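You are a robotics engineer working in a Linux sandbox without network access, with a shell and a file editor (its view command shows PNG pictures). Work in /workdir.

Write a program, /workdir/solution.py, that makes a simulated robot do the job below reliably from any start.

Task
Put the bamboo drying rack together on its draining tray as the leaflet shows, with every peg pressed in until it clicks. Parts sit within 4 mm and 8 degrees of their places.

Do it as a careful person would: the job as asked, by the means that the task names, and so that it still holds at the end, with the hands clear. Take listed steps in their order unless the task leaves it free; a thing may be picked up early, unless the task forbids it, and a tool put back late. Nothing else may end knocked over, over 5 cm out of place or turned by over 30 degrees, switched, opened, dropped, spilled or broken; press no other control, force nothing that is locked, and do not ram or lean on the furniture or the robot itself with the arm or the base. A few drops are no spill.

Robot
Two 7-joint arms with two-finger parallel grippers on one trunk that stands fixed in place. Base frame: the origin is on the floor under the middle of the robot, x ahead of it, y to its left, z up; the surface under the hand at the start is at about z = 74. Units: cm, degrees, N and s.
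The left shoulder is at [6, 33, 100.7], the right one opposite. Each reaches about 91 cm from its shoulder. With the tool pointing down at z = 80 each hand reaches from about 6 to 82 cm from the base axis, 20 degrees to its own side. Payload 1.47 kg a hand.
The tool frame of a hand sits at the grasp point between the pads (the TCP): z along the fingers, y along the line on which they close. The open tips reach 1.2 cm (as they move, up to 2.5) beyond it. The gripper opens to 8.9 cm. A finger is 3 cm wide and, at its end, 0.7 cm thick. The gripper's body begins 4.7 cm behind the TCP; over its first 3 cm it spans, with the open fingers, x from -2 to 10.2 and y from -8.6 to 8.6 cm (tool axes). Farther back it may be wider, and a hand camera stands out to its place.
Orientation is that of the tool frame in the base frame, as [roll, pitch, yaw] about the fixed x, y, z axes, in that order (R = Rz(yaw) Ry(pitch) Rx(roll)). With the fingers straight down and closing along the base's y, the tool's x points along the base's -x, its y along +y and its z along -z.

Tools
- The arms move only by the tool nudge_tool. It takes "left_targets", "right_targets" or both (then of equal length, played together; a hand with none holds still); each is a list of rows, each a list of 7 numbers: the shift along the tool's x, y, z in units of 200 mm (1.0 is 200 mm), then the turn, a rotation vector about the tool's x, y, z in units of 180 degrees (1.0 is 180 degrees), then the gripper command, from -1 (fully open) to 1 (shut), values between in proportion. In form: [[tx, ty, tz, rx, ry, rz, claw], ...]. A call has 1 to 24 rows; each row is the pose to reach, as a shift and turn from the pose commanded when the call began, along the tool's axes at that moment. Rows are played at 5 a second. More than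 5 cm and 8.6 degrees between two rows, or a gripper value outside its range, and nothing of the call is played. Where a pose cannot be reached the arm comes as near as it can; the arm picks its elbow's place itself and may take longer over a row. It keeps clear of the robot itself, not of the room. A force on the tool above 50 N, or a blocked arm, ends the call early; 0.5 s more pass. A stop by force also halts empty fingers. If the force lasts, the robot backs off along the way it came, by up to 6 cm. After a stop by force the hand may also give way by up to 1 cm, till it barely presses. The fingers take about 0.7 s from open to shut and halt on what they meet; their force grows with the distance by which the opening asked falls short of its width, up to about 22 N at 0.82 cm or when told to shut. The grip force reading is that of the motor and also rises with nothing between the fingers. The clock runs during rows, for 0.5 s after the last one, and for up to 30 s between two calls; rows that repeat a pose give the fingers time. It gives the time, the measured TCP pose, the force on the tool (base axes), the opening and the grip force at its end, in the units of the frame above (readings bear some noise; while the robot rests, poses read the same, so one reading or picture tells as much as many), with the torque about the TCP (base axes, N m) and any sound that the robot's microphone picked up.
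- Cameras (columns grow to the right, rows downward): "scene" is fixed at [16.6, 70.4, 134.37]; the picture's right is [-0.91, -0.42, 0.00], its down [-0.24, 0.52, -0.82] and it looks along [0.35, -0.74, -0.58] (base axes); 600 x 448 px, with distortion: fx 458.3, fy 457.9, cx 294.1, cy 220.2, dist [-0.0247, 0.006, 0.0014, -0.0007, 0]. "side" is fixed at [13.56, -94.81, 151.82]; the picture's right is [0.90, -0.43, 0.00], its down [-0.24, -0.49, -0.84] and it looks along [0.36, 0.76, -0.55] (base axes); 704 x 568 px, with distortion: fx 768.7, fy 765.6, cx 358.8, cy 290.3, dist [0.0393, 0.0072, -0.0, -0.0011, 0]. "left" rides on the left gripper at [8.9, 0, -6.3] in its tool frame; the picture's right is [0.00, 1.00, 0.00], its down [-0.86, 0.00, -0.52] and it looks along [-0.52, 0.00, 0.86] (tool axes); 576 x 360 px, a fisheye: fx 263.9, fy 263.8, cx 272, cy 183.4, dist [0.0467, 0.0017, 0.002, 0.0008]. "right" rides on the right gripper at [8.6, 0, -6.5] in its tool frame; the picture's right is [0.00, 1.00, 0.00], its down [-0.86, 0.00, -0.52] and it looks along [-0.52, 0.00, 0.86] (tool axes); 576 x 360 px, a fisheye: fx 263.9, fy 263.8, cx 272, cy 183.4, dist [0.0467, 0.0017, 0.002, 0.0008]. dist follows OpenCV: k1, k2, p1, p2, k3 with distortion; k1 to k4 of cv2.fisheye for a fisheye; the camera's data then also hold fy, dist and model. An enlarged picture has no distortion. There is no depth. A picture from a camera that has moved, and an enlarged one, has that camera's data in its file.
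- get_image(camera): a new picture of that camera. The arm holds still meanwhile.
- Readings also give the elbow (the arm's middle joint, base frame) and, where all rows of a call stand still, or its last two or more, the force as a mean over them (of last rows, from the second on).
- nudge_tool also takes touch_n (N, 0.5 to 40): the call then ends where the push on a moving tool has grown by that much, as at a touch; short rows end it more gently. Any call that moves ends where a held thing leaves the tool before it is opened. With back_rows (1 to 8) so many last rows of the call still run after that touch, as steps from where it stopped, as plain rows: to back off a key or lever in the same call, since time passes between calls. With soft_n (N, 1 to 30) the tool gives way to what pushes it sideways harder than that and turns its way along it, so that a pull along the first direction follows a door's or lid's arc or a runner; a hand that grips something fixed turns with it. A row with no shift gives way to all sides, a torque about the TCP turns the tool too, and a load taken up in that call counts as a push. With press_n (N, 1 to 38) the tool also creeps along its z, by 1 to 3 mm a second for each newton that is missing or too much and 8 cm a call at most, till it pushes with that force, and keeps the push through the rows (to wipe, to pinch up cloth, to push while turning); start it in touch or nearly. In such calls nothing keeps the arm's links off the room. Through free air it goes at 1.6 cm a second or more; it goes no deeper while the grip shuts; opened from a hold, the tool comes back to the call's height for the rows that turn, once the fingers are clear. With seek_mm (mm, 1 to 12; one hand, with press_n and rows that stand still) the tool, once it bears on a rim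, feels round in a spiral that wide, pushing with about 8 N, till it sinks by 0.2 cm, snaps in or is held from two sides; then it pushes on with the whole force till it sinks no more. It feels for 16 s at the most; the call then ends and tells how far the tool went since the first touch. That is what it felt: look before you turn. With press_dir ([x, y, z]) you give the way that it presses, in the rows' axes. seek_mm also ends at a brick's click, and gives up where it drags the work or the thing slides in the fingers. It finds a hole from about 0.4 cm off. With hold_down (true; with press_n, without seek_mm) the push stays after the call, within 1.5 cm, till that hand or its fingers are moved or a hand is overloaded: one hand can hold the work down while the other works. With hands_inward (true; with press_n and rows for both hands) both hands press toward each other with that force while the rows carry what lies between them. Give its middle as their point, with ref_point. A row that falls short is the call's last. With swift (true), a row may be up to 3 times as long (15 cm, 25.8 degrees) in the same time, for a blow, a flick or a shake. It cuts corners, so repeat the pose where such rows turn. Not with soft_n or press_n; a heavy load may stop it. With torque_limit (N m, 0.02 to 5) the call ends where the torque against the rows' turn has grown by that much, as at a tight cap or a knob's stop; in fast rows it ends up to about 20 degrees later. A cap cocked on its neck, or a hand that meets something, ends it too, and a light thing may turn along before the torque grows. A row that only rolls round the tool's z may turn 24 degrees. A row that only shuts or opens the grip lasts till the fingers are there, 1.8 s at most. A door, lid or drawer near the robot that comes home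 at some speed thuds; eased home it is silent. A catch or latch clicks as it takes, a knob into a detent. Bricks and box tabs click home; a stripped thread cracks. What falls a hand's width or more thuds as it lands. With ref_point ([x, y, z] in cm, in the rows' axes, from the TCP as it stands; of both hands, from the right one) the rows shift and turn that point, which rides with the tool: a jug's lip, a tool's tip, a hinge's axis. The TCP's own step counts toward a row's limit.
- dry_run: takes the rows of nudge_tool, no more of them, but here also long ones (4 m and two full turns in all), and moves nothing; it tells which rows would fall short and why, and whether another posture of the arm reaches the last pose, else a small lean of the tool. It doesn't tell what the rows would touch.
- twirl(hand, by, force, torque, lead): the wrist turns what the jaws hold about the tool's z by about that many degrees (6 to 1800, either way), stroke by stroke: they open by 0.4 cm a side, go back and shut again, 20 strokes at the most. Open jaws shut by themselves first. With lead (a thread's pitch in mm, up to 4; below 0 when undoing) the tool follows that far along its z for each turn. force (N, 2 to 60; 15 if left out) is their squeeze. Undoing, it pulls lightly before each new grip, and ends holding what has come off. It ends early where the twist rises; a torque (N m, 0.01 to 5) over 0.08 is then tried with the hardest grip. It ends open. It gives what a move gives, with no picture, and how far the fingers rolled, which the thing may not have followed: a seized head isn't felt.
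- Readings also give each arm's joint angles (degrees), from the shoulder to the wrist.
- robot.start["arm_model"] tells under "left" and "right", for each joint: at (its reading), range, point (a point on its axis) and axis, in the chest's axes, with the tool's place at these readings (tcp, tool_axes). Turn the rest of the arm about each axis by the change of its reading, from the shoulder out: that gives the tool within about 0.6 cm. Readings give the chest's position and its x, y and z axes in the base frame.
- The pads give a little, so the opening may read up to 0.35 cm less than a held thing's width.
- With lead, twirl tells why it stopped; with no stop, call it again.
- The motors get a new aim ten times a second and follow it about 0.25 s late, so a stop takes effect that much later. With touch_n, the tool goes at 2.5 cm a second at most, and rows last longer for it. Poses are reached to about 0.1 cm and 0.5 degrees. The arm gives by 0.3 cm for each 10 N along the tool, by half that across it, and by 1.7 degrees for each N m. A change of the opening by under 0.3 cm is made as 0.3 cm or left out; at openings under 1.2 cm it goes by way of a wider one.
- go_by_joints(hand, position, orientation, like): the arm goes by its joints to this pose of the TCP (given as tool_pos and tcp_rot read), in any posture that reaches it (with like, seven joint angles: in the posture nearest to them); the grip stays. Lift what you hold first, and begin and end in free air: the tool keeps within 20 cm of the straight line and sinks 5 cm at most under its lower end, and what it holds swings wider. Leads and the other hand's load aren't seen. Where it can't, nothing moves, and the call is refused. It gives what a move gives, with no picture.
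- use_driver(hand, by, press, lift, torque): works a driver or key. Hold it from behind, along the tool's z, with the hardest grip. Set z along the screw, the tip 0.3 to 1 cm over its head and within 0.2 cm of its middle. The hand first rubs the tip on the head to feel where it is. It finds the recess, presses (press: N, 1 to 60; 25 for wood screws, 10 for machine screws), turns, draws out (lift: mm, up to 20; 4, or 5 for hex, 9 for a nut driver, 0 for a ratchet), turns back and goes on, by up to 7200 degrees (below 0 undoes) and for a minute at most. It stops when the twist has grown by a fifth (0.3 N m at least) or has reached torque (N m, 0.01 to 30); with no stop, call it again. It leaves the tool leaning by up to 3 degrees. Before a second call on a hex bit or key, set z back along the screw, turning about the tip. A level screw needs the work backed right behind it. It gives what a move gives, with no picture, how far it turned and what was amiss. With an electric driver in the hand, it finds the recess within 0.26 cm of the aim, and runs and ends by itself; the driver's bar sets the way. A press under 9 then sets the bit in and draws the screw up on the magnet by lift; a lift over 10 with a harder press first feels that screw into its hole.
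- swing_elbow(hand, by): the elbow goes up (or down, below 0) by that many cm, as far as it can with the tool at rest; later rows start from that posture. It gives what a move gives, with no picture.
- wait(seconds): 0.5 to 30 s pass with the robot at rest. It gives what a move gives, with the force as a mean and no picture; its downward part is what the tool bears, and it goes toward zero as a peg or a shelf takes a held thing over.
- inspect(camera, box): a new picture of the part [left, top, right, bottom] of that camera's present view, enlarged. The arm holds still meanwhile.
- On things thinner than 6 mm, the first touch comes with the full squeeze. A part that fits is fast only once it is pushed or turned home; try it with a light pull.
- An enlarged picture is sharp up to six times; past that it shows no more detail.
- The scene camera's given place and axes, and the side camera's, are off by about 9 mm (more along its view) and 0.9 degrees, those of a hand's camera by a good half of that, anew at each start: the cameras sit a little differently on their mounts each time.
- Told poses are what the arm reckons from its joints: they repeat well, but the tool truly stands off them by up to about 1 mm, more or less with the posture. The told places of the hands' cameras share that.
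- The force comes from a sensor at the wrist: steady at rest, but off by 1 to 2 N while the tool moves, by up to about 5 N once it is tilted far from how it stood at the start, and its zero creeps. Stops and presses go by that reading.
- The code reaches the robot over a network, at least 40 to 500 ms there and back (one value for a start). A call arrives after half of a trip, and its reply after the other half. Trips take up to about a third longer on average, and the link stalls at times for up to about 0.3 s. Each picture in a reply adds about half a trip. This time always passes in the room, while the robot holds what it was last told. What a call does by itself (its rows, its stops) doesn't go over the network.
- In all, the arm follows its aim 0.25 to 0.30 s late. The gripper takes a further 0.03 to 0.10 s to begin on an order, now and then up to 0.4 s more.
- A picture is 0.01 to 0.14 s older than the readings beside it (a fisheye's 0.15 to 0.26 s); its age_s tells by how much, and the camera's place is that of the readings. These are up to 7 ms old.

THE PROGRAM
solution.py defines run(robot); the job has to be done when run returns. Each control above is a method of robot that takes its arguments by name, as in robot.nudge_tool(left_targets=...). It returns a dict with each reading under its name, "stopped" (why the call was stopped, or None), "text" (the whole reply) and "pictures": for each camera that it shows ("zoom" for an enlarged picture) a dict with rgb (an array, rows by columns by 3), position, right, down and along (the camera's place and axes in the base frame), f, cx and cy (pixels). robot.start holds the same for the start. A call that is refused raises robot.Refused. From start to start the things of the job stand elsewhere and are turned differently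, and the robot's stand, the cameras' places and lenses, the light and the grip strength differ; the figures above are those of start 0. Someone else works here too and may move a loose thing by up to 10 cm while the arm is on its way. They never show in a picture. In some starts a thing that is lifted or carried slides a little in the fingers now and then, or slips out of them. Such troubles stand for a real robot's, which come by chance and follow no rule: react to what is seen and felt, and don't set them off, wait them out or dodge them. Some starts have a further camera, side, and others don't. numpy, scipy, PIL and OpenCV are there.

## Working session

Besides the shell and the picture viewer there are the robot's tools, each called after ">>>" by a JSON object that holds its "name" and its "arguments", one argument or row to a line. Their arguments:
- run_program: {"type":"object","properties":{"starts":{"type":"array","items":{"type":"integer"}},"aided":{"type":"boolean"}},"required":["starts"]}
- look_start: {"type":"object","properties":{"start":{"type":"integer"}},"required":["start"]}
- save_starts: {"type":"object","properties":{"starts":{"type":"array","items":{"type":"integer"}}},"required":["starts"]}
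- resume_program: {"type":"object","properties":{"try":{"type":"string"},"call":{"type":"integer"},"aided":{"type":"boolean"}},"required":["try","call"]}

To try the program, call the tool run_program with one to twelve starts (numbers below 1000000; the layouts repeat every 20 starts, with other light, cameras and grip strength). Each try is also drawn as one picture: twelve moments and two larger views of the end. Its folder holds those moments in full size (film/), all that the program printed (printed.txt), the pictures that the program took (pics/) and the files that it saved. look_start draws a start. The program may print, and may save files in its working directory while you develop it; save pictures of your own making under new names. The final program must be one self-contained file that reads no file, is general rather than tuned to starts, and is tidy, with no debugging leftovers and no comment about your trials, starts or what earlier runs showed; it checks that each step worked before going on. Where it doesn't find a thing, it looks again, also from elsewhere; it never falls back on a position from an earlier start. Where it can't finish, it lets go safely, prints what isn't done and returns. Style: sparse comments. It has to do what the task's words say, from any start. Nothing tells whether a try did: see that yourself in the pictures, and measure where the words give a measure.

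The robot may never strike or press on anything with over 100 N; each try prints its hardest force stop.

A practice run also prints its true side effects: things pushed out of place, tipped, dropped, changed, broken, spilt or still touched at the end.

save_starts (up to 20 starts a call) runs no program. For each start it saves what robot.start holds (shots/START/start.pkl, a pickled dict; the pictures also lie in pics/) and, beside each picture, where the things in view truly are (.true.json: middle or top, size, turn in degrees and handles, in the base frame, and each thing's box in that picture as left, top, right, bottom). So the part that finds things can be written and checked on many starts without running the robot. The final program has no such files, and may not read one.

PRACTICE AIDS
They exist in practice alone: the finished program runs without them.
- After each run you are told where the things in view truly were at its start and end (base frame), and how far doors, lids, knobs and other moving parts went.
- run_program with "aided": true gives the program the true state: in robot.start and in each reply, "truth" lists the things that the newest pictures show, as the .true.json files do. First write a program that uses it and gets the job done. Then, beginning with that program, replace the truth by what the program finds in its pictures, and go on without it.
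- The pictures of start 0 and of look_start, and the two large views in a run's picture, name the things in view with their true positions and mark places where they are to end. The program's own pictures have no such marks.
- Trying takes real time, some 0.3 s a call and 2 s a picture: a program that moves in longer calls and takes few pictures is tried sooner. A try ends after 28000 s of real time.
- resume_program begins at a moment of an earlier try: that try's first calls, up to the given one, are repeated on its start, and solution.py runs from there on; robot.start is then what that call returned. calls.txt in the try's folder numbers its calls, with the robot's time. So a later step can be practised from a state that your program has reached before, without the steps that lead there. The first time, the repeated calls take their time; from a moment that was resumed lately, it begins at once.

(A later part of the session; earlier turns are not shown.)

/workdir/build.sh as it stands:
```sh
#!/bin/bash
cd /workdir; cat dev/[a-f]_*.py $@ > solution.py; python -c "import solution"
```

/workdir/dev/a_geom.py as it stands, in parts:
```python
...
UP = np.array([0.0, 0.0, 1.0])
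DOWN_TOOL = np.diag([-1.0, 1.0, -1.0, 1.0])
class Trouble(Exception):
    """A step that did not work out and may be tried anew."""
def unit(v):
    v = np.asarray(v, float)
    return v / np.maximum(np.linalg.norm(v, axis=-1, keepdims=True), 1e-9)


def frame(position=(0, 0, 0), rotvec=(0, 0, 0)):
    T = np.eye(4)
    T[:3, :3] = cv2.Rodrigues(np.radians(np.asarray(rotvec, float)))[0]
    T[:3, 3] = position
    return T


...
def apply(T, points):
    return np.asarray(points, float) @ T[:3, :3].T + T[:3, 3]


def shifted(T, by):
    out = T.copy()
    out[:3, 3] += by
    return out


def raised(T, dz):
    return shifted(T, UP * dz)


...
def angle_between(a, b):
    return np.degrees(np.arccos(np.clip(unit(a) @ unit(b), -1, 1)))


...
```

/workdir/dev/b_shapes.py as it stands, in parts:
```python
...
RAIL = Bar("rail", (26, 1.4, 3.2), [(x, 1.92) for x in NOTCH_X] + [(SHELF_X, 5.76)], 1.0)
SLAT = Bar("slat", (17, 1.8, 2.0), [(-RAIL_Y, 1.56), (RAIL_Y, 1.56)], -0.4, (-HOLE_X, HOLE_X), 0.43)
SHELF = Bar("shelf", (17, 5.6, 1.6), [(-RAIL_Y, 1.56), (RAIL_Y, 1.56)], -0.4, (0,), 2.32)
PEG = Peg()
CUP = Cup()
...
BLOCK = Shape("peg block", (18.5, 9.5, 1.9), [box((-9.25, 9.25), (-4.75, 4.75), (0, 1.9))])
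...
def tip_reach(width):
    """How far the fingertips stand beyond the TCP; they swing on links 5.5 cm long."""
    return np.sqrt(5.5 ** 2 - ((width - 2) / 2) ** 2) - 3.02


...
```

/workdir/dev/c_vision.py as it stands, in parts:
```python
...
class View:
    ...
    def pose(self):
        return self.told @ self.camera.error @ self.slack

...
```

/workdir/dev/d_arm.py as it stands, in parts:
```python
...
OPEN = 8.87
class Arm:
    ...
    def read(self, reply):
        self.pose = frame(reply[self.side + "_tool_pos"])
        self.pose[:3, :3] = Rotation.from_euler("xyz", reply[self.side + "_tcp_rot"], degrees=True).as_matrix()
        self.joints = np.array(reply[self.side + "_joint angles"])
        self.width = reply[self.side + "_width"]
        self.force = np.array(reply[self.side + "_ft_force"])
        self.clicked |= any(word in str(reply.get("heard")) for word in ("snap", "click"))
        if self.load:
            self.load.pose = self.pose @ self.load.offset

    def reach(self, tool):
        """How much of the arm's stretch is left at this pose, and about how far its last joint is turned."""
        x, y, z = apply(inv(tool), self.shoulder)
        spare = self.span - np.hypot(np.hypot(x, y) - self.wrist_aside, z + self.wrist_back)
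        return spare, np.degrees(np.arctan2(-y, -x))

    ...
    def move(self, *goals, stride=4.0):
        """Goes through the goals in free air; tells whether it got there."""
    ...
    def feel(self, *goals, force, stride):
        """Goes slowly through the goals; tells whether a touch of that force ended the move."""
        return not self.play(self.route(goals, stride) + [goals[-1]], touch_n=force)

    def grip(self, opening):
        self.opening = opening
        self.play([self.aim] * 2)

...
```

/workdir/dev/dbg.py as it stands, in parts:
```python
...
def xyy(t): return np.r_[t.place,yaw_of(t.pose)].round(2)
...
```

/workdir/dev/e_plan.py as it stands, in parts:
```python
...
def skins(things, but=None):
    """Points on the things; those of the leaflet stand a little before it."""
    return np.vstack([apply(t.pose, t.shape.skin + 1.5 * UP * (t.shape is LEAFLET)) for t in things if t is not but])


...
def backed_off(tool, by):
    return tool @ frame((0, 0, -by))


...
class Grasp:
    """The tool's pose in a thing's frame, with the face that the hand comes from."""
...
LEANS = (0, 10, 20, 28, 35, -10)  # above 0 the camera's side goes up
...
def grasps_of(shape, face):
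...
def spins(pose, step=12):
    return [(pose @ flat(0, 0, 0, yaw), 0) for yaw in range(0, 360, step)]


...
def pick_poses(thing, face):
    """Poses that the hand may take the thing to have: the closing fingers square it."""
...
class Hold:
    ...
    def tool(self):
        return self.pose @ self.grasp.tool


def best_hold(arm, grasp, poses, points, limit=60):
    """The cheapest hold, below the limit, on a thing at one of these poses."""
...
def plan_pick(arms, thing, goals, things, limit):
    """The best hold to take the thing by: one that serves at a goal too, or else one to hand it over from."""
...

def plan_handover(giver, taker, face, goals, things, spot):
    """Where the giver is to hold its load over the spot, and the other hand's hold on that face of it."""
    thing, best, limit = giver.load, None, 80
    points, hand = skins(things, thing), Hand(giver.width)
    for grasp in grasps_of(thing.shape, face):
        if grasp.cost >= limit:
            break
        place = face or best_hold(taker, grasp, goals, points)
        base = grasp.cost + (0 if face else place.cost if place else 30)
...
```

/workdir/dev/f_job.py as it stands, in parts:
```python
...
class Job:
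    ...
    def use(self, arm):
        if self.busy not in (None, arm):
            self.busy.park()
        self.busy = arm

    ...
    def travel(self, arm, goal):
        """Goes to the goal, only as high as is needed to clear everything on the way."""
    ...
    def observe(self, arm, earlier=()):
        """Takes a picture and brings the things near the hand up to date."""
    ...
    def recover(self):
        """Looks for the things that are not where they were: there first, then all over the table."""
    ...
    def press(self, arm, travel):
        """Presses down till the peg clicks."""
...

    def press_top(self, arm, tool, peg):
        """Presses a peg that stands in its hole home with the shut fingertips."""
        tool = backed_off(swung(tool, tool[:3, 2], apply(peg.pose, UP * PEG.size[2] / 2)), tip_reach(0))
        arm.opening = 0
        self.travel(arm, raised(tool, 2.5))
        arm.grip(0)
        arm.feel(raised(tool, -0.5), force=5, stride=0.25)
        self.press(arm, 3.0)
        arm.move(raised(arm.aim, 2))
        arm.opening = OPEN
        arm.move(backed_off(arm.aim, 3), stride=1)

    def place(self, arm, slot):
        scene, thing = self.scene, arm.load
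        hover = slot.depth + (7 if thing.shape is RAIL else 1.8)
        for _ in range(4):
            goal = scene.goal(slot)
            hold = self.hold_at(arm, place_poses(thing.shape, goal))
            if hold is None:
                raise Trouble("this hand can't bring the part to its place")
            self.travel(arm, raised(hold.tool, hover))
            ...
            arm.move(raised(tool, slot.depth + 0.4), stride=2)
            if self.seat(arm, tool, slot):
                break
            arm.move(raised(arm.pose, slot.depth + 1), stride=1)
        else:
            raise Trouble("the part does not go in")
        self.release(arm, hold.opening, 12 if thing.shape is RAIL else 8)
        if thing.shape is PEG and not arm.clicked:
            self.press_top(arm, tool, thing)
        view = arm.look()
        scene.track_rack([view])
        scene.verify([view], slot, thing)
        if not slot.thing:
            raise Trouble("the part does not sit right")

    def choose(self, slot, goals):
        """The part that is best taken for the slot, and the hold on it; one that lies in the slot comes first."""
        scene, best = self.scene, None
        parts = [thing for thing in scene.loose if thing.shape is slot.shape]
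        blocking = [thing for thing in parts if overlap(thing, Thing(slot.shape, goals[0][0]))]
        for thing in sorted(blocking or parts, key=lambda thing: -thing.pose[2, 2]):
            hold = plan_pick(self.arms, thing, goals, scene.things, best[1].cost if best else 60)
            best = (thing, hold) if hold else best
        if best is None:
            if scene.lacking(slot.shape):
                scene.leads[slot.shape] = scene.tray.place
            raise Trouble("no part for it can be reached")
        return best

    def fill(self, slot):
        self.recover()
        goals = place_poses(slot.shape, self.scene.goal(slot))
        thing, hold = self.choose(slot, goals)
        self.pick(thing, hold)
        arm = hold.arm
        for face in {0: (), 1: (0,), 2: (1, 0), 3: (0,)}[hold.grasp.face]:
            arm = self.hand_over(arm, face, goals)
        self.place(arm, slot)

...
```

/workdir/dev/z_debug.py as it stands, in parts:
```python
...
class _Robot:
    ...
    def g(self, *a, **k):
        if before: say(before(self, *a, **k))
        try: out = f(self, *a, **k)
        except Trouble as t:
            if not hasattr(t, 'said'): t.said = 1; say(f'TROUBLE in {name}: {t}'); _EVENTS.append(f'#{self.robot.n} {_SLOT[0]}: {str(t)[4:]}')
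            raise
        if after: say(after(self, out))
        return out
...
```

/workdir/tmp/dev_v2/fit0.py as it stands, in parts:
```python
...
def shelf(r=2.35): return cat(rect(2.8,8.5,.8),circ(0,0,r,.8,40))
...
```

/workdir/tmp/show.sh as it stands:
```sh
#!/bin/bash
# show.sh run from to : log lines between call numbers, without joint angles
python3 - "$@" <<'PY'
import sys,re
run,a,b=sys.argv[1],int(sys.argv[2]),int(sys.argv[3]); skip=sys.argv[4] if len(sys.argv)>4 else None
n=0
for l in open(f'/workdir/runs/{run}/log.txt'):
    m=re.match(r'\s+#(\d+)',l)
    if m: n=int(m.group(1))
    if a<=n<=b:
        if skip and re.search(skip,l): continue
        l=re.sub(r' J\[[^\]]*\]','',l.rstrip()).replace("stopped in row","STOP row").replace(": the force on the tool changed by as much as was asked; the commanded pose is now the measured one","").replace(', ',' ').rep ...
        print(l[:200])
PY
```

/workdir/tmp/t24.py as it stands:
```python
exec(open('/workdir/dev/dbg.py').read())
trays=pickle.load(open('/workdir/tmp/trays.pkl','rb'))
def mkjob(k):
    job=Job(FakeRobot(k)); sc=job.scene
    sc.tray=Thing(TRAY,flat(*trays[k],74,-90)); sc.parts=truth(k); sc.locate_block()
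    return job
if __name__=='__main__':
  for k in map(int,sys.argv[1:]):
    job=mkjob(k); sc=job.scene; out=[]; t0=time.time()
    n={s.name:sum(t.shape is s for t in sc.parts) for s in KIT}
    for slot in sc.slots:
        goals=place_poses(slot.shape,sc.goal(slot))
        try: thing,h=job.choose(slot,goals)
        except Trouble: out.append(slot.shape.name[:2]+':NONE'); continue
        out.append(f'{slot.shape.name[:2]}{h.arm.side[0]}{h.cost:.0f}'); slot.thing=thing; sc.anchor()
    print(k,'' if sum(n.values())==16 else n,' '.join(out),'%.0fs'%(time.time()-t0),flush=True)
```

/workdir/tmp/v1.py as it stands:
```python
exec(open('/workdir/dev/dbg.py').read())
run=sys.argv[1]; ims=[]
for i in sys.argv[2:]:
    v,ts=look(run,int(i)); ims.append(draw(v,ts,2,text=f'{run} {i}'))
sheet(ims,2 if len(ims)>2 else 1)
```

```bash
cd /workdir && export OMP_NUM_THREADS=1; cat > tmp/t25.py <<'E'
__name__='x'; exec(open('/workdir/tmp/t24.py').read())
for k in range(20):
    job=mkjob(k); sc=job.scene
    sh=[t for t in sc.parts if t.shape is SHELF][0]; cup=[t for t in sc.parts if t.shape is CUP][0]
    line=f'{k} tray {trays[k]} shelf {xyy(sh)} cup {xyy(cup)[:2]} block {xyy(sc.obstacles[BLOCK])}'
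    if k in (4,8,11,12,18):
        sc.parts=[t for t in sc.parts if t.shape not in (RAIL,SLAT)]
        pts=skins(sc.things,sh); L=job.arms[0]
        H=[(g,best_hold(L,g,pick_poses(sh,0),pts)) for g in grasps_of(SHELF,0)]; H=[(g.cost+h.cost,g,h) for g,h in H if h]
        H.sort(key=lambda x:x[0])
        line+='\n     '+' '.join('c%.1f x%.1f (%.1f %d ln%d)'%(c,apply(g.tool,(0,0,2))[0],*L.reach(h.tool),angle_between(h.tool[:3,2],-UP)) for c,g,h in H[:4])
    print(line)
E
python tmp/t25.py
```

```text
0 tray (60, 1.2) shelf [69.3 24.1 74.8  6. ] cup [ 76.6 -10.1] block [ 56.79 -26.88  74.     9.45]
1 tray (55, 1.2) shelf [ 64.6  27.4  74.8 132. ] cup [68.7 -4.5] block [ 54.65 -22.32  74.   -30.37]
2 tray (60, 6.2) shelf [  69.6   32.3   74.8 -143. ] cup [ 64.8 -19.1] block [ 46.96 -18.85  74.    13.7 ]
3 tray (60, 1.2) shelf [70.9 26.4 74.8 87. ] cup [ 71.3 -25.3] block [ 53.8  -22.21  74.    -3.19]
4 tray (70, 6.2) shelf [  78.7   32.    74.8 -104. ] cup [ 81.3 -14.4] block [ 63.8  -17.75  74.     0.  ]
     c5.4 x1.6 (1.4 85 ln19) c5.6 x0.1 (1.5 87 ln27) c5.6 x1.6 (1.6 88 ln27) c5.6 x3.1 (1.5 86 ln19)
5 tray (60, 6.2) shelf [65.  32.  74.8 88. ] cup [ 75.6 -22.5] block [ 47.68 -18.3   74.     6.58]
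6 tray (60, 1.2) shelf [68.5 29.  74.8 92. ] cup [ 58.9 -22.3] block [ 45.1  -21.92  74.    -0.49]
7 tray (55, 1.2) shelf [  66.3   31.    74.8 -169. ] cup [ 69.8 -11.1] block [ 46.99 -21.95  74.     4.82]
8 tray (70, 1.2) shelf [ 81.4  26.5  74.8 -76. ] cup [ 83.1 -21.2] block [ 68.85 -23.3   74.    21.44]
     c9.7 x-3.1 (1.3 -88 ln35) c9.8 x-3.1 (1.1 -85 ln28) c9.8 x-1.6 (1.1 -87 ln35) c11.8 x-0.1 (0.9 -86 ln35)
9 tray (65, -3.8) shelf [71.9 23.4 74.8 94. ] cup [ 62.9 -35. ] block [ 53.1  -25.25  74.     0.  ]
10 tray (65, 1.2) shelf [69.5 29.4 74.8 96. ] cup [ 44.8 -28.5] block [ 59.55 -24.52  74.    -2.46]
11 tray (70, 6.2) shelf [ 79.9  32.8  74.8 -88. ] cup [ 75.9 -16.2] block [ 55.8  -18.01  74.     8.94]
     
12 tray (65, 6.2) shelf [ 80.2  29.3  74.8 -82. ] cup [ 68.2 -15.5] block [ 52.7  -20.25  74.   -27.95]
     c15.7 x-3.1 (1.2 -90 ln20) c15.9 x-1.6 (1.2 -89 ln20) c16.0 x-0.1 (1.1 -91 ln28) c16.0 x-1.6 (1.1 -92 ln28)
13 tray (65, 1.2) shelf [70.9 29.2 74.8 90. ] cup [ 73.4 -19. ] block [ 53.2  -24.15  74.    -5.22]
14 tray (55, 6.2) shelf [56.9 32.4 74.8 86. ] cup [ 71.9 -20.7] block [ 52.14 -21.76  74.     2.63]
15 tray (55, 6.2) shelf [ 58.2  32.6  74.8 -90. ] cup [ 59.2 -14.3] block [ 40.62 -15.7   74.    -6.58]
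16 tray (55, 6.2) shelf [  67.    36.    74.8 -171. ] cup [ 62.1 -15.1] block [ 41.39 -18.6   74.   -18.07]
17 tray (55, -8.8) shelf [62.7 21.5 74.8  2. ] cup [ 38.7 -39.5] block [ 43.1  -30.25  74.     0.  ]
18 tray (70, -8.8) shelf [ 77.7  17.2  74.8 102. ] cup [ 76.9 -32.3] block [ 58.45 -32.48  74.    -0.16]
     c2.4 x1.6 (3.6 -78 ln27) c2.6 x3.1 (3.9 -79 ln27) c2.6 x3.1 (3.2 -75 ln19) c2.7 x0.1 (3.2 -77 ln27)
19 tray (55, -3.8) shelf [70.8 27.6 74.8 -9. ] cup [ 36.6 -36. ] block [ 44.84 -26.54  74.     6.05]
```

```bash
cd /workdir && python - <<'E'
p='dev/e_plan.py'; s=open(p).read()
s=s.replace('''def plan_handover(''','''def plan_poke(arms, point, points):
    """The best tool pose that has the tips of the shut fingers at the point, with its arm."""
    holds = []
    for arm, lean in itertools.product(arms, LEANS[:4]):
        tool = backed_off(frame(rotvec=(0, lean, 0)) @ DOWN_TOOL, tip_reach(0))
        poses = [(pose, (lean / 12) ** 2) for pose, _ in spins(frame(point))]
        holds.append(best_hold(arm, Grasp(tool, 0, 0), poses, points))
    if not any(holds):
        raise Trouble("no hand reaches there")
    return min(filter(None, holds), key=lambda hold: hold.cost)


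def plan_handover(''')
open(p,'w').write(s)
p='dev/f_job.py'; s=open(p).read()
a=s.index('    def press_top('); b=s.index('    def place(')
s=s[:a]+'''    def press_top(self, arm, peg):
        """Presses a peg that stands in its hole home with the shut fingertips."""
        tool = plan_poke([arm], apply(peg.pose, UP * PEG.size[2] / 2), skins(self.scene.things, peg)).tool
        arm.grip(0)
        self.travel(arm, raised(tool, 2.5))
        arm.feel(raised(tool, -0.5), force=5, stride=0.25)
        self.press(arm, 3.0)
        arm.move(raised(arm.aim, 2))
        arm.opening = OPEN
        arm.move(backed_off(arm.aim, 3), stride=1)

'''+s[b:]
s=s.replace("self.press_top(arm, tool, thing)","self.press_top(arm, thing)")
s=s.replace('''    def choose(self, slot, goals):''','''    def draw_nearer(self, shelf):
        """Hooks the shut fingers into the hole of a shelf that lies too far out, and draws it toward the robot."""
        hold = plan_poke(self.arms, shelf.place, skins(self.scene.things, shelf))
        arm, before = hold.arm, shelf.place
        self.use(arm)
        arm.opening = OPEN
        self.travel(arm, backed_off(hold.tool, 8))
        if not self.observe(arm).shares.get(shelf) or shelf not in self.scene.parts:
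            raise Trouble("the shelf is not where it was")
        tool = shifted(hold.tool, shelf.place - before)
        pull = unit((arm.shoulder - shelf.place) * (1, 1, 0))
        arm.grip(0)
        if arm.feel(backed_off(tool, 3), tool, force=6, stride=0.5):
            raise Trouble("the fingers met something")
        arm.feel(shifted(tool, 6 * pull), force=8, stride=0.5)
        shelf.pose = shifted(shelf.pose, arm.pose[:3, 3] - tool[:3, 3] - 0.5 * pull)
        shelf.pose[2, 3] = before[2]
        arm.move(backed_off(shifted(arm.aim, -0.3 * pull), 4), stride=1)
        arm.opening = OPEN
        arm.move(backed_off(arm.aim, 4), stride=1.5)
        self.observe(arm)

    def choose(self, slot, goals):''')
s=s.replace('''        thing, hold = self.choose(slot, goals)
''','''        for thing in self.scene.loose if slot.shape is SHELF else ():
            far = min(np.linalg.norm((arm.shoulder - thing.place)[:2]) for arm in self.arms) > 70
            if thing.shape is SHELF and far and not plan_pick(self.arms, thing, goals, self.scene.things, 8):
                self.draw_nearer(thing)
                self.recover()
        thing, hold = self.choose(slot, goals)
''')
open(p,'w').write(s)
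E
./build.sh dev/z_debug.py
```

```text
(no output)
```

>>> {"name": "run_program", "arguments": {
  "starts": [109,100],
  "aided": true
}}

```text
start 109: the program ran to its end; ended at 13 s after 5 calls; force stops 0; side effects: none; picture: runs/011_start109/film.png
truly, at the start (base frame, cm): notched rail middle [44.2, -6.2, 75.6], turned -93.0 degrees; notched rail middle [51.5, -3.5, 75.6], turned -88.0 degrees; drilled slat middle [44.3, 19.5, 75.0], turned 12.0 degrees; drilled slat middle [51.2, 24.7, 75.0], turned 12.0 degrees; drilled slat middle [56.9, 21.5, 75.0], turned -1.0 degrees; drilled slat middle [63.3, 22.1, 75.0], turned 3.0 degrees; cup shelf middle [71.9, 23.4, 74.8], turned 4.0 degrees; chopstick cup middle [62.9, -35.0, 79.0], turned 116.0 degrees; bamboo peg middle [46.5, -23.0, 79.1], turned -90.0 degrees; bamboo peg middle [46.5, -27.5, 79.1], turned -90.0 degrees; bamboo peg middle [50.9, -23.0, 79.1], turned -90.0 degrees; bamboo peg middle [50.9, -27.5, 79.1], turned -90.0 degrees; bamboo peg middle [55.3, -23.0, 79.1], turned -90.0 degrees; bamboo peg middle [55.3, -27.5, 79.1], turned -90.0 degrees; bamboo peg middle [59.7, -23.0, 79.1], turned -90.0 degrees; bamboo peg middle [59.7, -27.5, 79.1], turned -90.0 degrees
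truly, at the end (base frame, cm): notched rail middle [44.2, -6.2, 75.6], turned -93.0 degrees; notched rail middle [51.5, -3.5, 75.6], turned -88.0 degrees; drilled slat middle [44.3, 19.5, 75.0], turned 12.0 degrees; drilled slat middle [51.2, 24.7, 75.0], turned 12.0 degrees; drilled slat middle [56.9, 21.5, 75.0], turned -1.0 degrees; drilled slat middle [63.3, 22.1, 75.0], turned 3.0 degrees; cup shelf middle [71.9, 23.4, 74.8], turned 4.0 degrees; chopstick cup middle [62.9, -35.0, 79.0], turned 116.0 degrees; bamboo peg middle [46.5, -23.0, 79.1], turned -90.0 degrees; bamboo peg middle [46.5, -27.5, 79.1], turned -90.0 degrees; bamboo peg middle [50.9, -23.0, 79.1], turned -90.0 degrees; bamboo peg middle [50.9, -27.5, 79.1], turned -90.0 degrees; bamboo peg middle [55.3, -23.0, 79.1], turned -90.0 degrees; bamboo peg middle [55.3, -27.5, 79.1], turned -90.0 degrees; bamboo peg middle [59.7, -23.0, 79.1], turned -90.0 degrees; bamboo peg middle [59.7, -27.5, 79.1], turned -90.0 degrees
325, in look_from
    return arm.look()
           ~~~~~~~~^^
  File "solution.py", line 1741, in _look2
    v = _look(self); s = _JOB[0].scene
  File "solution.py", line 784, in look
    self.read(reply)
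    ~~~~~~~~~^^^^^^^
  File "solution.py", line 710, in read
    self.pose = frame(reply[self.side + "_tool_pos"])
                      ~~~~~^^^^^^^^^^^^^^^^^^^^^^^^^
KeyError: 'right_tool_pos'

real 13s

start 100: the program ran to its end; ended at 13 s after 5 calls; force stops 0; side effects: none; picture: runs/011_start100/film.png
truly, at the start (base frame, cm): notched rail middle [38.6, -1.6, 75.6], turned -85.0 degrees; notched rail middle [45.3, 3.5, 75.6], turned -81.0 degrees; drilled slat middle [40.7, 29.5, 75.0], turned -1.0 degrees; drilled slat middle [46.4, 28.0, 75.0], turned -3.0 degrees; drilled slat middle [52.5, 25.6, 75.0], turned 4.0 degrees; drilled slat middle [57.8, 26.6, 75.0], turned 2.0 degrees; cup shelf middle [69.3, 24.1, 74.8], turned -84.0 degrees; chopstick cup middle [76.6, -10.1, 79.0], turned -35.0 degrees; bamboo peg middle [49.9, -25.7, 79.1], turned -81.0 degrees; bamboo peg middle [50.6, -30.2, 79.1], turned -81.0 degrees; bamboo peg middle [54.3, -25.0, 79.1], turned -81.0 degrees; bamboo peg middle [55.0, -29.5, 79.1], turned -81.0 degrees; bamboo peg middle [58.6, -24.3, 79.1], turned -81.0 degrees; bamboo peg middle [59.3, -28.7, 79.1], turned -81.0 degrees; bamboo peg middle [62.9, -23.6, 79.1], turned -81.0 degrees; bamboo peg middle [63.7, -28.0, 79.1], turned -81.0 degrees
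truly, at the end (base frame, cm): notched rail middle [38.6, -1.6, 75.6], turned -85.0 degrees; notched rail middle [45.3, 3.5, 75.6], turned -81.0 degrees; drilled slat middle [40.7, 29.5, 75.0], turned -1.0 degrees; drilled slat middle [46.4, 28.0, 75.0], turned -3.0 degrees; drilled slat middle [52.5, 25.6, 75.0], turned 4.0 degrees; drilled slat middle [57.8, 26.6, 75.0], turned 2.0 degrees; cup shelf middle [69.3, 24.1, 74.8], turned -84.0 degrees; chopstick cup middle [76.6, -10.1, 79.0], turned -35.0 degrees; bamboo peg middle [49.9, -25.7, 79.1], turned -81.0 degrees; bamboo peg middle [50.6, -30.2, 79.1], turned -81.0 degrees; bamboo peg middle [54.3, -25.0, 79.1], turned -81.0 degrees; bamboo peg middle [55.0, -29.5, 79.1], turned -81.0 degrees; bamboo peg middle [58.6, -24.3, 79.1], turned -81.0 degrees; bamboo peg middle [59.3, -28.7, 79.1], turned -81.0 degrees; bamboo peg middle [62.9, -23.6, 79.1], turned -81.0 degrees; bamboo peg middle [63.7, -28.0, 79.1], turned -81.0 degrees
325, in look_from
    return arm.look()
           ~~~~~~~~^^
  File "solution.py", line 1741, in _look2
    v = _look(self); s = _JOB[0].scene
  File "solution.py", line 784, in look
    self.read(reply)
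    ~~~~~~~~~^^^^^^^
  File "solution.py", line 710, in read
    self.pose = frame(reply[self.side + "_tool_pos"])
                      ~~~~~^^^^^^^^^^^^^^^^^^^^^^^^^
KeyError: 'right_tool_pos'

real 13s
```

```bash
cd /workdir && python - <<'E'
p='dev/d_arm.py'; s=open(p).read()
s=s.replace('''        self.clicked |= any(word in str(reply.get("heard")) for word in ("snap", "click"))
        if self.load:
            self.load.pose = self.pose @ self.load.offset
''','''        self.listen(reply)
        if self.load:
            self.load.pose = self.pose @ self.load.offset

    def listen(self, reply):
        self.clicked |= any(word in str(reply.get("heard")) for word in ("snap", "click"))
''')
s=s.replace('''        self.read(reply)
        return View''','''        self.listen(reply)
        return View''')
open(p,'w').write(s)
E
./build.sh dev/z_debug.py; python -m pyflakes solution.py 2>/dev/null | head
```

```text
(no output)
```

>>> {"name": "run_program", "arguments": {
  "starts": [109],
  "aided": true
}}

```text
start 109: the program ran to its end; ended at 617 s after 215 calls; force stops 0; side effects: none; picture: runs/012_start109/film.png
truly, at the start (base frame, cm): notched rail middle [44.2, -6.2, 75.6], turned -93.0 degrees; notched rail middle [51.5, -3.5, 75.6], turned -88.0 degrees; drilled slat middle [44.3, 19.5, 75.0], turned 12.0 degrees; drilled slat middle [51.2, 24.7, 75.0], turned 12.0 degrees; drilled slat middle [56.9, 21.5, 75.0], turned -1.0 degrees; drilled slat middle [63.3, 22.1, 75.0], turned 3.0 degrees; cup shelf middle [71.9, 23.4, 74.8], turned 4.0 degrees; chopstick cup middle [62.9, -35.0, 79.0], turned 116.0 degrees; bamboo peg middle [46.5, -23.0, 79.1], turned -90.0 degrees; bamboo peg middle [46.5, -27.5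, 79.1], turned -90.0 degrees; bamboo peg middle [50.9, -23.0, 79.1], turned -90.0 degrees; bamboo peg middle [50.9, -27.5, 79.1], turned -90.0 degrees; bamboo peg middle [55.3, -23.0, 79.1], turned -90.0 degrees; bamboo peg middle [55.3, -27.5, 79.1], turned -90.0 degrees; bamboo peg middle [59.7, -23.0, 79.1], turned -90.0 degrees; bamboo peg middle [59.7, -27.5, 79.1], turned -90.0 degrees
truly, at the end (base frame, cm): notched rail middle [43.4, -7.7, 75.6], turned -90.0 degrees; notched rail middle [59.1, -3.4, 76.0], turned -90.0 degrees; drilled slat middle [44.3, 19.5, 75.0], turned 12.0 degrees; drilled slat middle [51.2, 24.7, 75.0], turned 12.0 degrees; drilled slat middle [56.9, 21.5, 75.0], turned -1.0 degrees; drilled slat middle [63.3, 22.1, 75.0], turned 3.0 degrees; cup shelf middle [71.9, 23.4, 74.8], turned 4.0 degrees; chopstick cup middle [62.9, -35.0, 79.0], turned 116.0 degrees; bamboo peg middle [46.5, -23.0, 79.1], turned -90.0 degrees; bamboo peg middle [46.5, -27.5, 79.1], turned -90.0 degrees; bamboo peg middle [50.9, -23.0, 79.1], turned -90.0 degrees; bamboo peg middle [50.9, -27.5, 79.1], turned -90.0 degrees; bamboo peg middle [55.3, -23.0, 79.1], turned -90.0 degrees; bamboo peg middle [55.3, -27.5, 79.1], turned -90.0 degrees; bamboo peg middle [59.7, -23.0, 79.1], turned -90.0 degrees; bamboo peg middle [59.7, -27.5, 79.1], turned -90.0 degrees
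Not done: far rail, slat 1, slat 2, slat 3, slat 4, cup shelf, far peg of slat 1, near peg of slat 1, far peg of slat 2, near peg of slat 2, far peg of slat 3, near peg of slat 3, far peg of slat 4, near peg of slat 4, cup
real 984s #25 far rail: part is not where it was; #28 far rail: part is not where it was; #35 far rail: part is not where it was; #42 far rail: part is not where it was; #45 far rail: part is not where it was; #52 far rail: part is not where it was; #59 far rail: part is not where it was; #62 near rail: part is not where it was; #152 near rail: part does not go in; #166 near rail: part is not where it was
```

```bash
cd /workdir && tmp/show.sh 012_start109 20 45 '^  #.* [lr] [0-9]+r' | cut -c1-170 | head -90
```

```text
  #21 look 7 miss [-0.04 0.02 0.0]
   turnabout peg 0.98 0
   found peg [59.67 -22.92 79.15 0.0 0.0 0.0] 0.98
   turnabout peg 0.99 0
   found peg [59.67 -27.41 79.15 0.0 0.0 -0.0] 0.99
   turnabout peg 0.96 0
   found peg [50.89 -22.93 79.15 0.0 0.0 0.0] 0.96
   turnabout peg 0.96 0
   found peg [50.9 -27.44 79.15 0.0 0.0 0.0] 0.96
   turnabout peg 0.96 0
   found peg [55.29 -22.96 79.15 0.0 0.0 0.0] 0.96
   turnabout peg 0.95 0
   found peg [55.29 -27.43 79.15 0.0 0.0 -0.0] 0.95
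   turnabout peg 0.94 0
   found peg [46.51 -22.96 79.15 0.0 0.0 0.0] 0.94
   turnabout peg 0.92 0
   found peg [46.53 -27.48 79.15 0.0 0.0 0.0] 0.92
   turnabout cup 0.99 0
   found cup [62.93 -34.93 79.0 0.0 0.0 0.0] 0.99
   turnabout shelf 0.97 0.98
   found shelf [71.89 23.59 74.8 0.0 0.0 93.62] 0.97
   turnabout rail 0.94 0.72
   found rail [51.52 -3.25 75.6 0.0 0.0 -88.37] 0.94
   turnabout rail 0.93 0.7
   found rail [44.13 -5.96 75.6 -0.0 -0.0 -93.2] 0.93
   turnabout slat 0.99 0.99
   found slat [56.9 21.7 75.0 0.0 0.0 88.96] 0.99
   turnabout slat 0.99 0.99
   found slat [63.33 22.23 75.0 0.0 0.0 92.89] 0.99
   turnabout slat 0.99 0.99
   found slat [63.33 22.23 75.0 0.0 0.0 92.89] 0.99
   turnabout slat 0.97 0.97
   found slat [51.2 24.92 75.0 0.0 0.0 102.2] 0.97
SURVEY tray [65.09 -3.54] -90; leaflet [77.22 -3.86] -89; peg block [53.09 -25.19] -180; peg [59.67 -22.92] 0; peg [59.67 -27.41] -0; peg [50.89 -22.93] 0; peg [50.9 -27.
== far rail
 plan right rail [44.1 -6.0 75.6] face0 c1.0 tips[1.5 0.0 -0.4] (31.5 64 ln19) o2.9
  #25 look 8 miss [0.0 0.0 0.0]
   ob tray at [65.1 -3.71 74.02] d[0.01 -0.17 0.02 -0.0 -0.01 0.0] s1.00/89
   ob rail at [51.45 -3.47 75.6] d[-0.07 -0.22 -0.0 0.0 -0.0 0.17] s0.92/191 TRUE-est[0.05 -0.03 0.0] tilt0
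   ob rail at [44.06 -6.24 75.59] d[-0.07 -0.27 -0.01 0.0 -0.0 0.21] s0.88/248 TRUE-est[0.14 0.04 0.01] tilt0
   turnabout rail 0.88 0.92
TROUBLE in take: the part is not where it was
== far rail
 plan right rail [51.5 -3.5 75.6] face0 c1.0 tips[1.5 0.0 -0.4] (23.0 70 ln19) o2.9
  #28 look 9 miss [-0.01 0.05 0.02]
   ob tray at [65.11 -3.64 74.04] d[0.01 0.07 0.04 -0.0 -0.02 0.11] s0.98/121
   ob rail at [51.49 -3.49 75.6] d[0.04 -0.02 -0.0 0.0 -0.0 0.05] s0.86/263 TRUE-est[0.01 -0.01 0.0] tilt0
   ob rail at [44.11 -6.08 75.6] d[0.04 0.05 -0.0 0.0 0.0 0.13] s0.54/203 TRUE-est[0.09 -0.12 0.0] tilt0
   lose rail [44.06 -6.12 75.6]
   turnabout rail 0.86 0.9
TROUBLE in take: the part is not where it was
== far rail
 SEEK rail [44.1 -6.1 75.6]
  #31 look 10 miss [0.01 -0.01 0.02]
   ob peg at [59.64 -22.86 79.15] d[-0.02 0.06 -0.0 0.0 -0.0 -0.0] s1.00/57 TRUE-est[0.06 -0.14 -0.05] tilt0
   ob peg at [50.86 -22.97 79.15] d[-0.02 -0.03 0.0 0.0 -0.0 0.0] s0.98/53 TRUE-est[0.04 -0.03 -0.05] tilt0
   ob peg at [55.28 -22.96 79.15] d[-0.02 -0.0 -0.0 0.0 -0.0 0.0] s1.00/39 TRUE-est[0.02 -0.04 -0.05] tilt0
   ob peg at [46.5 -22.88 79.15] d[-0.0 0.09 -0.0 -0.0 -0.0 0.0] s1.00/39 TRUE-est[-0.0 -0.12 -0.05] tilt0
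   ob rail at [51.41 -3.35 75.6] d[-0.07 -0.0 0.0 0.0 0.0 0.09] s0.98/181 TRUE-est[0.09 -0.15 -0.0] tilt0
  #33 look 11 miss [0.03 -0.02 0.01]
   ob peg at [46.51 -22.86 79.15] d[0.0 0.02 -0.0 -0.0 -0.0 0.0] s1.00/42 TRUE-est[-0.01 -0.14 -0.05] tilt0
   ob rail at [51.42 -3.36 75.6] d[0.01 -0.02 0.0 0.01 -0.0 -0.13] s0.74/449 TRUE-est[0.08 -0.14 -0.0] tilt0
   turnabout rail 0.95 0.63
   found rail [44.06 -6.19 75.6 -0.0 -0.0 -92.97] 0.95
 plan right rail [44.1 -6.2 75.6] face0 c1.1 tips[1.5 0.0 -0.4] (31.6 65 ln19) o2.9
  #35 look 12 miss [-0.03 -0.06 -0.02]
   ob tray at [65.18 -3.67 74.02] d[0.07 -0.03 0.02 -0.0 -0.01 -0.0] s1.00/87
   ob rail at [51.47 -3.31 75.6] d[0.04 0.05 0.0 0.0 -0.0 0.08] s0.50/149 TRUE-est[0.03 -0.19 -0.0] tilt0
   lose rail [51.42 -3.36 75.6]
   ob rail at [44.07 -6.18 75.59] d[0.01 0.01 -0.01 0.0 -0.0 0.04] s0.88/251 TRUE-est[0.13 -0.02 0.01] tilt0
   turnabout rail 0.88 0.93
TROUBLE in take: the part is not where it was
== far rail
 SEEK rail [51.4 -3.4 75.6]
  #38 look 13 miss [-0.02 -0.02 -0.04]
   ob tray at [65.08 -3.65 74.0] d[-0.1 0.02 -0.0 0.0 -0.0 0.2] s1.00/114
   ob peg at [59.74 -22.92 79.15] d[0.09 -0.06 0.0 0.0 -0.0 0.0] s1.00/41 TRUE-est[-0.04 -0.08 -0.05] tilt0
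   ob peg at [50.95 -22.88 79.15] d[0.09 0.08 -0.0 -0.0 0.0 0.0] s1.00/38 TRUE-est[-0.05 -0.12 -0.05] tilt0
   ob peg at [55.33 -22.97 79.15] d[0.05 -0.01 0.0 -0.0 -0.0 0.0] s0.74/52 TRUE-est[-0.03 -0.03 -0.05] tilt0
   ob rail at [44.1 -6.25 75.6] d[0.03 -0.14 -0.0 0.0 0.0 0.09] s0.53/270 TRUE-est[0.1 0.05 0.0] tilt0
   lose rail [44.07 -6.11 75.6]
  #40 look 14 miss [-0.01 -0.03 0.03]
   ob peg at [50.91 -23.01 79.15] d[-0.04 -0.13 -0.0 -0.0 0.0 -0.0] s0.92/76 TRUE-est[-0.01 0.01 -0.05] tilt0
   ob peg at [46.49 -22.89 79.15] d[-0.01 -0.03 0.0 0.0 -0.0 0.0] s1.00/53 TRUE-est[0.01 -0.11 -0.05] tilt0
   turnabout rail 0.96 0.73
   found rail [44.11 -6.2 75.6 -0.0 -0.0 -92.94] 0.96
   turnabout rail 0.94 0.65
   found rail [51.48 -3.43 75.6 0.0 0.0 -88.09] 0.94
 plan right rail [44.1 -6.2 75.6] face0 c1.1 tips[1.5 0.0 -0.4] (31.6 65 ln19) o2.9
  #42 look 15 miss [-0.07 0.0 -0.01]
```

```bash
cd /workdir && export OMP_NUM_THREADS=1 && python tmp/v1.py 012_start109 8 9 12 13
```

```text
(no output)
```

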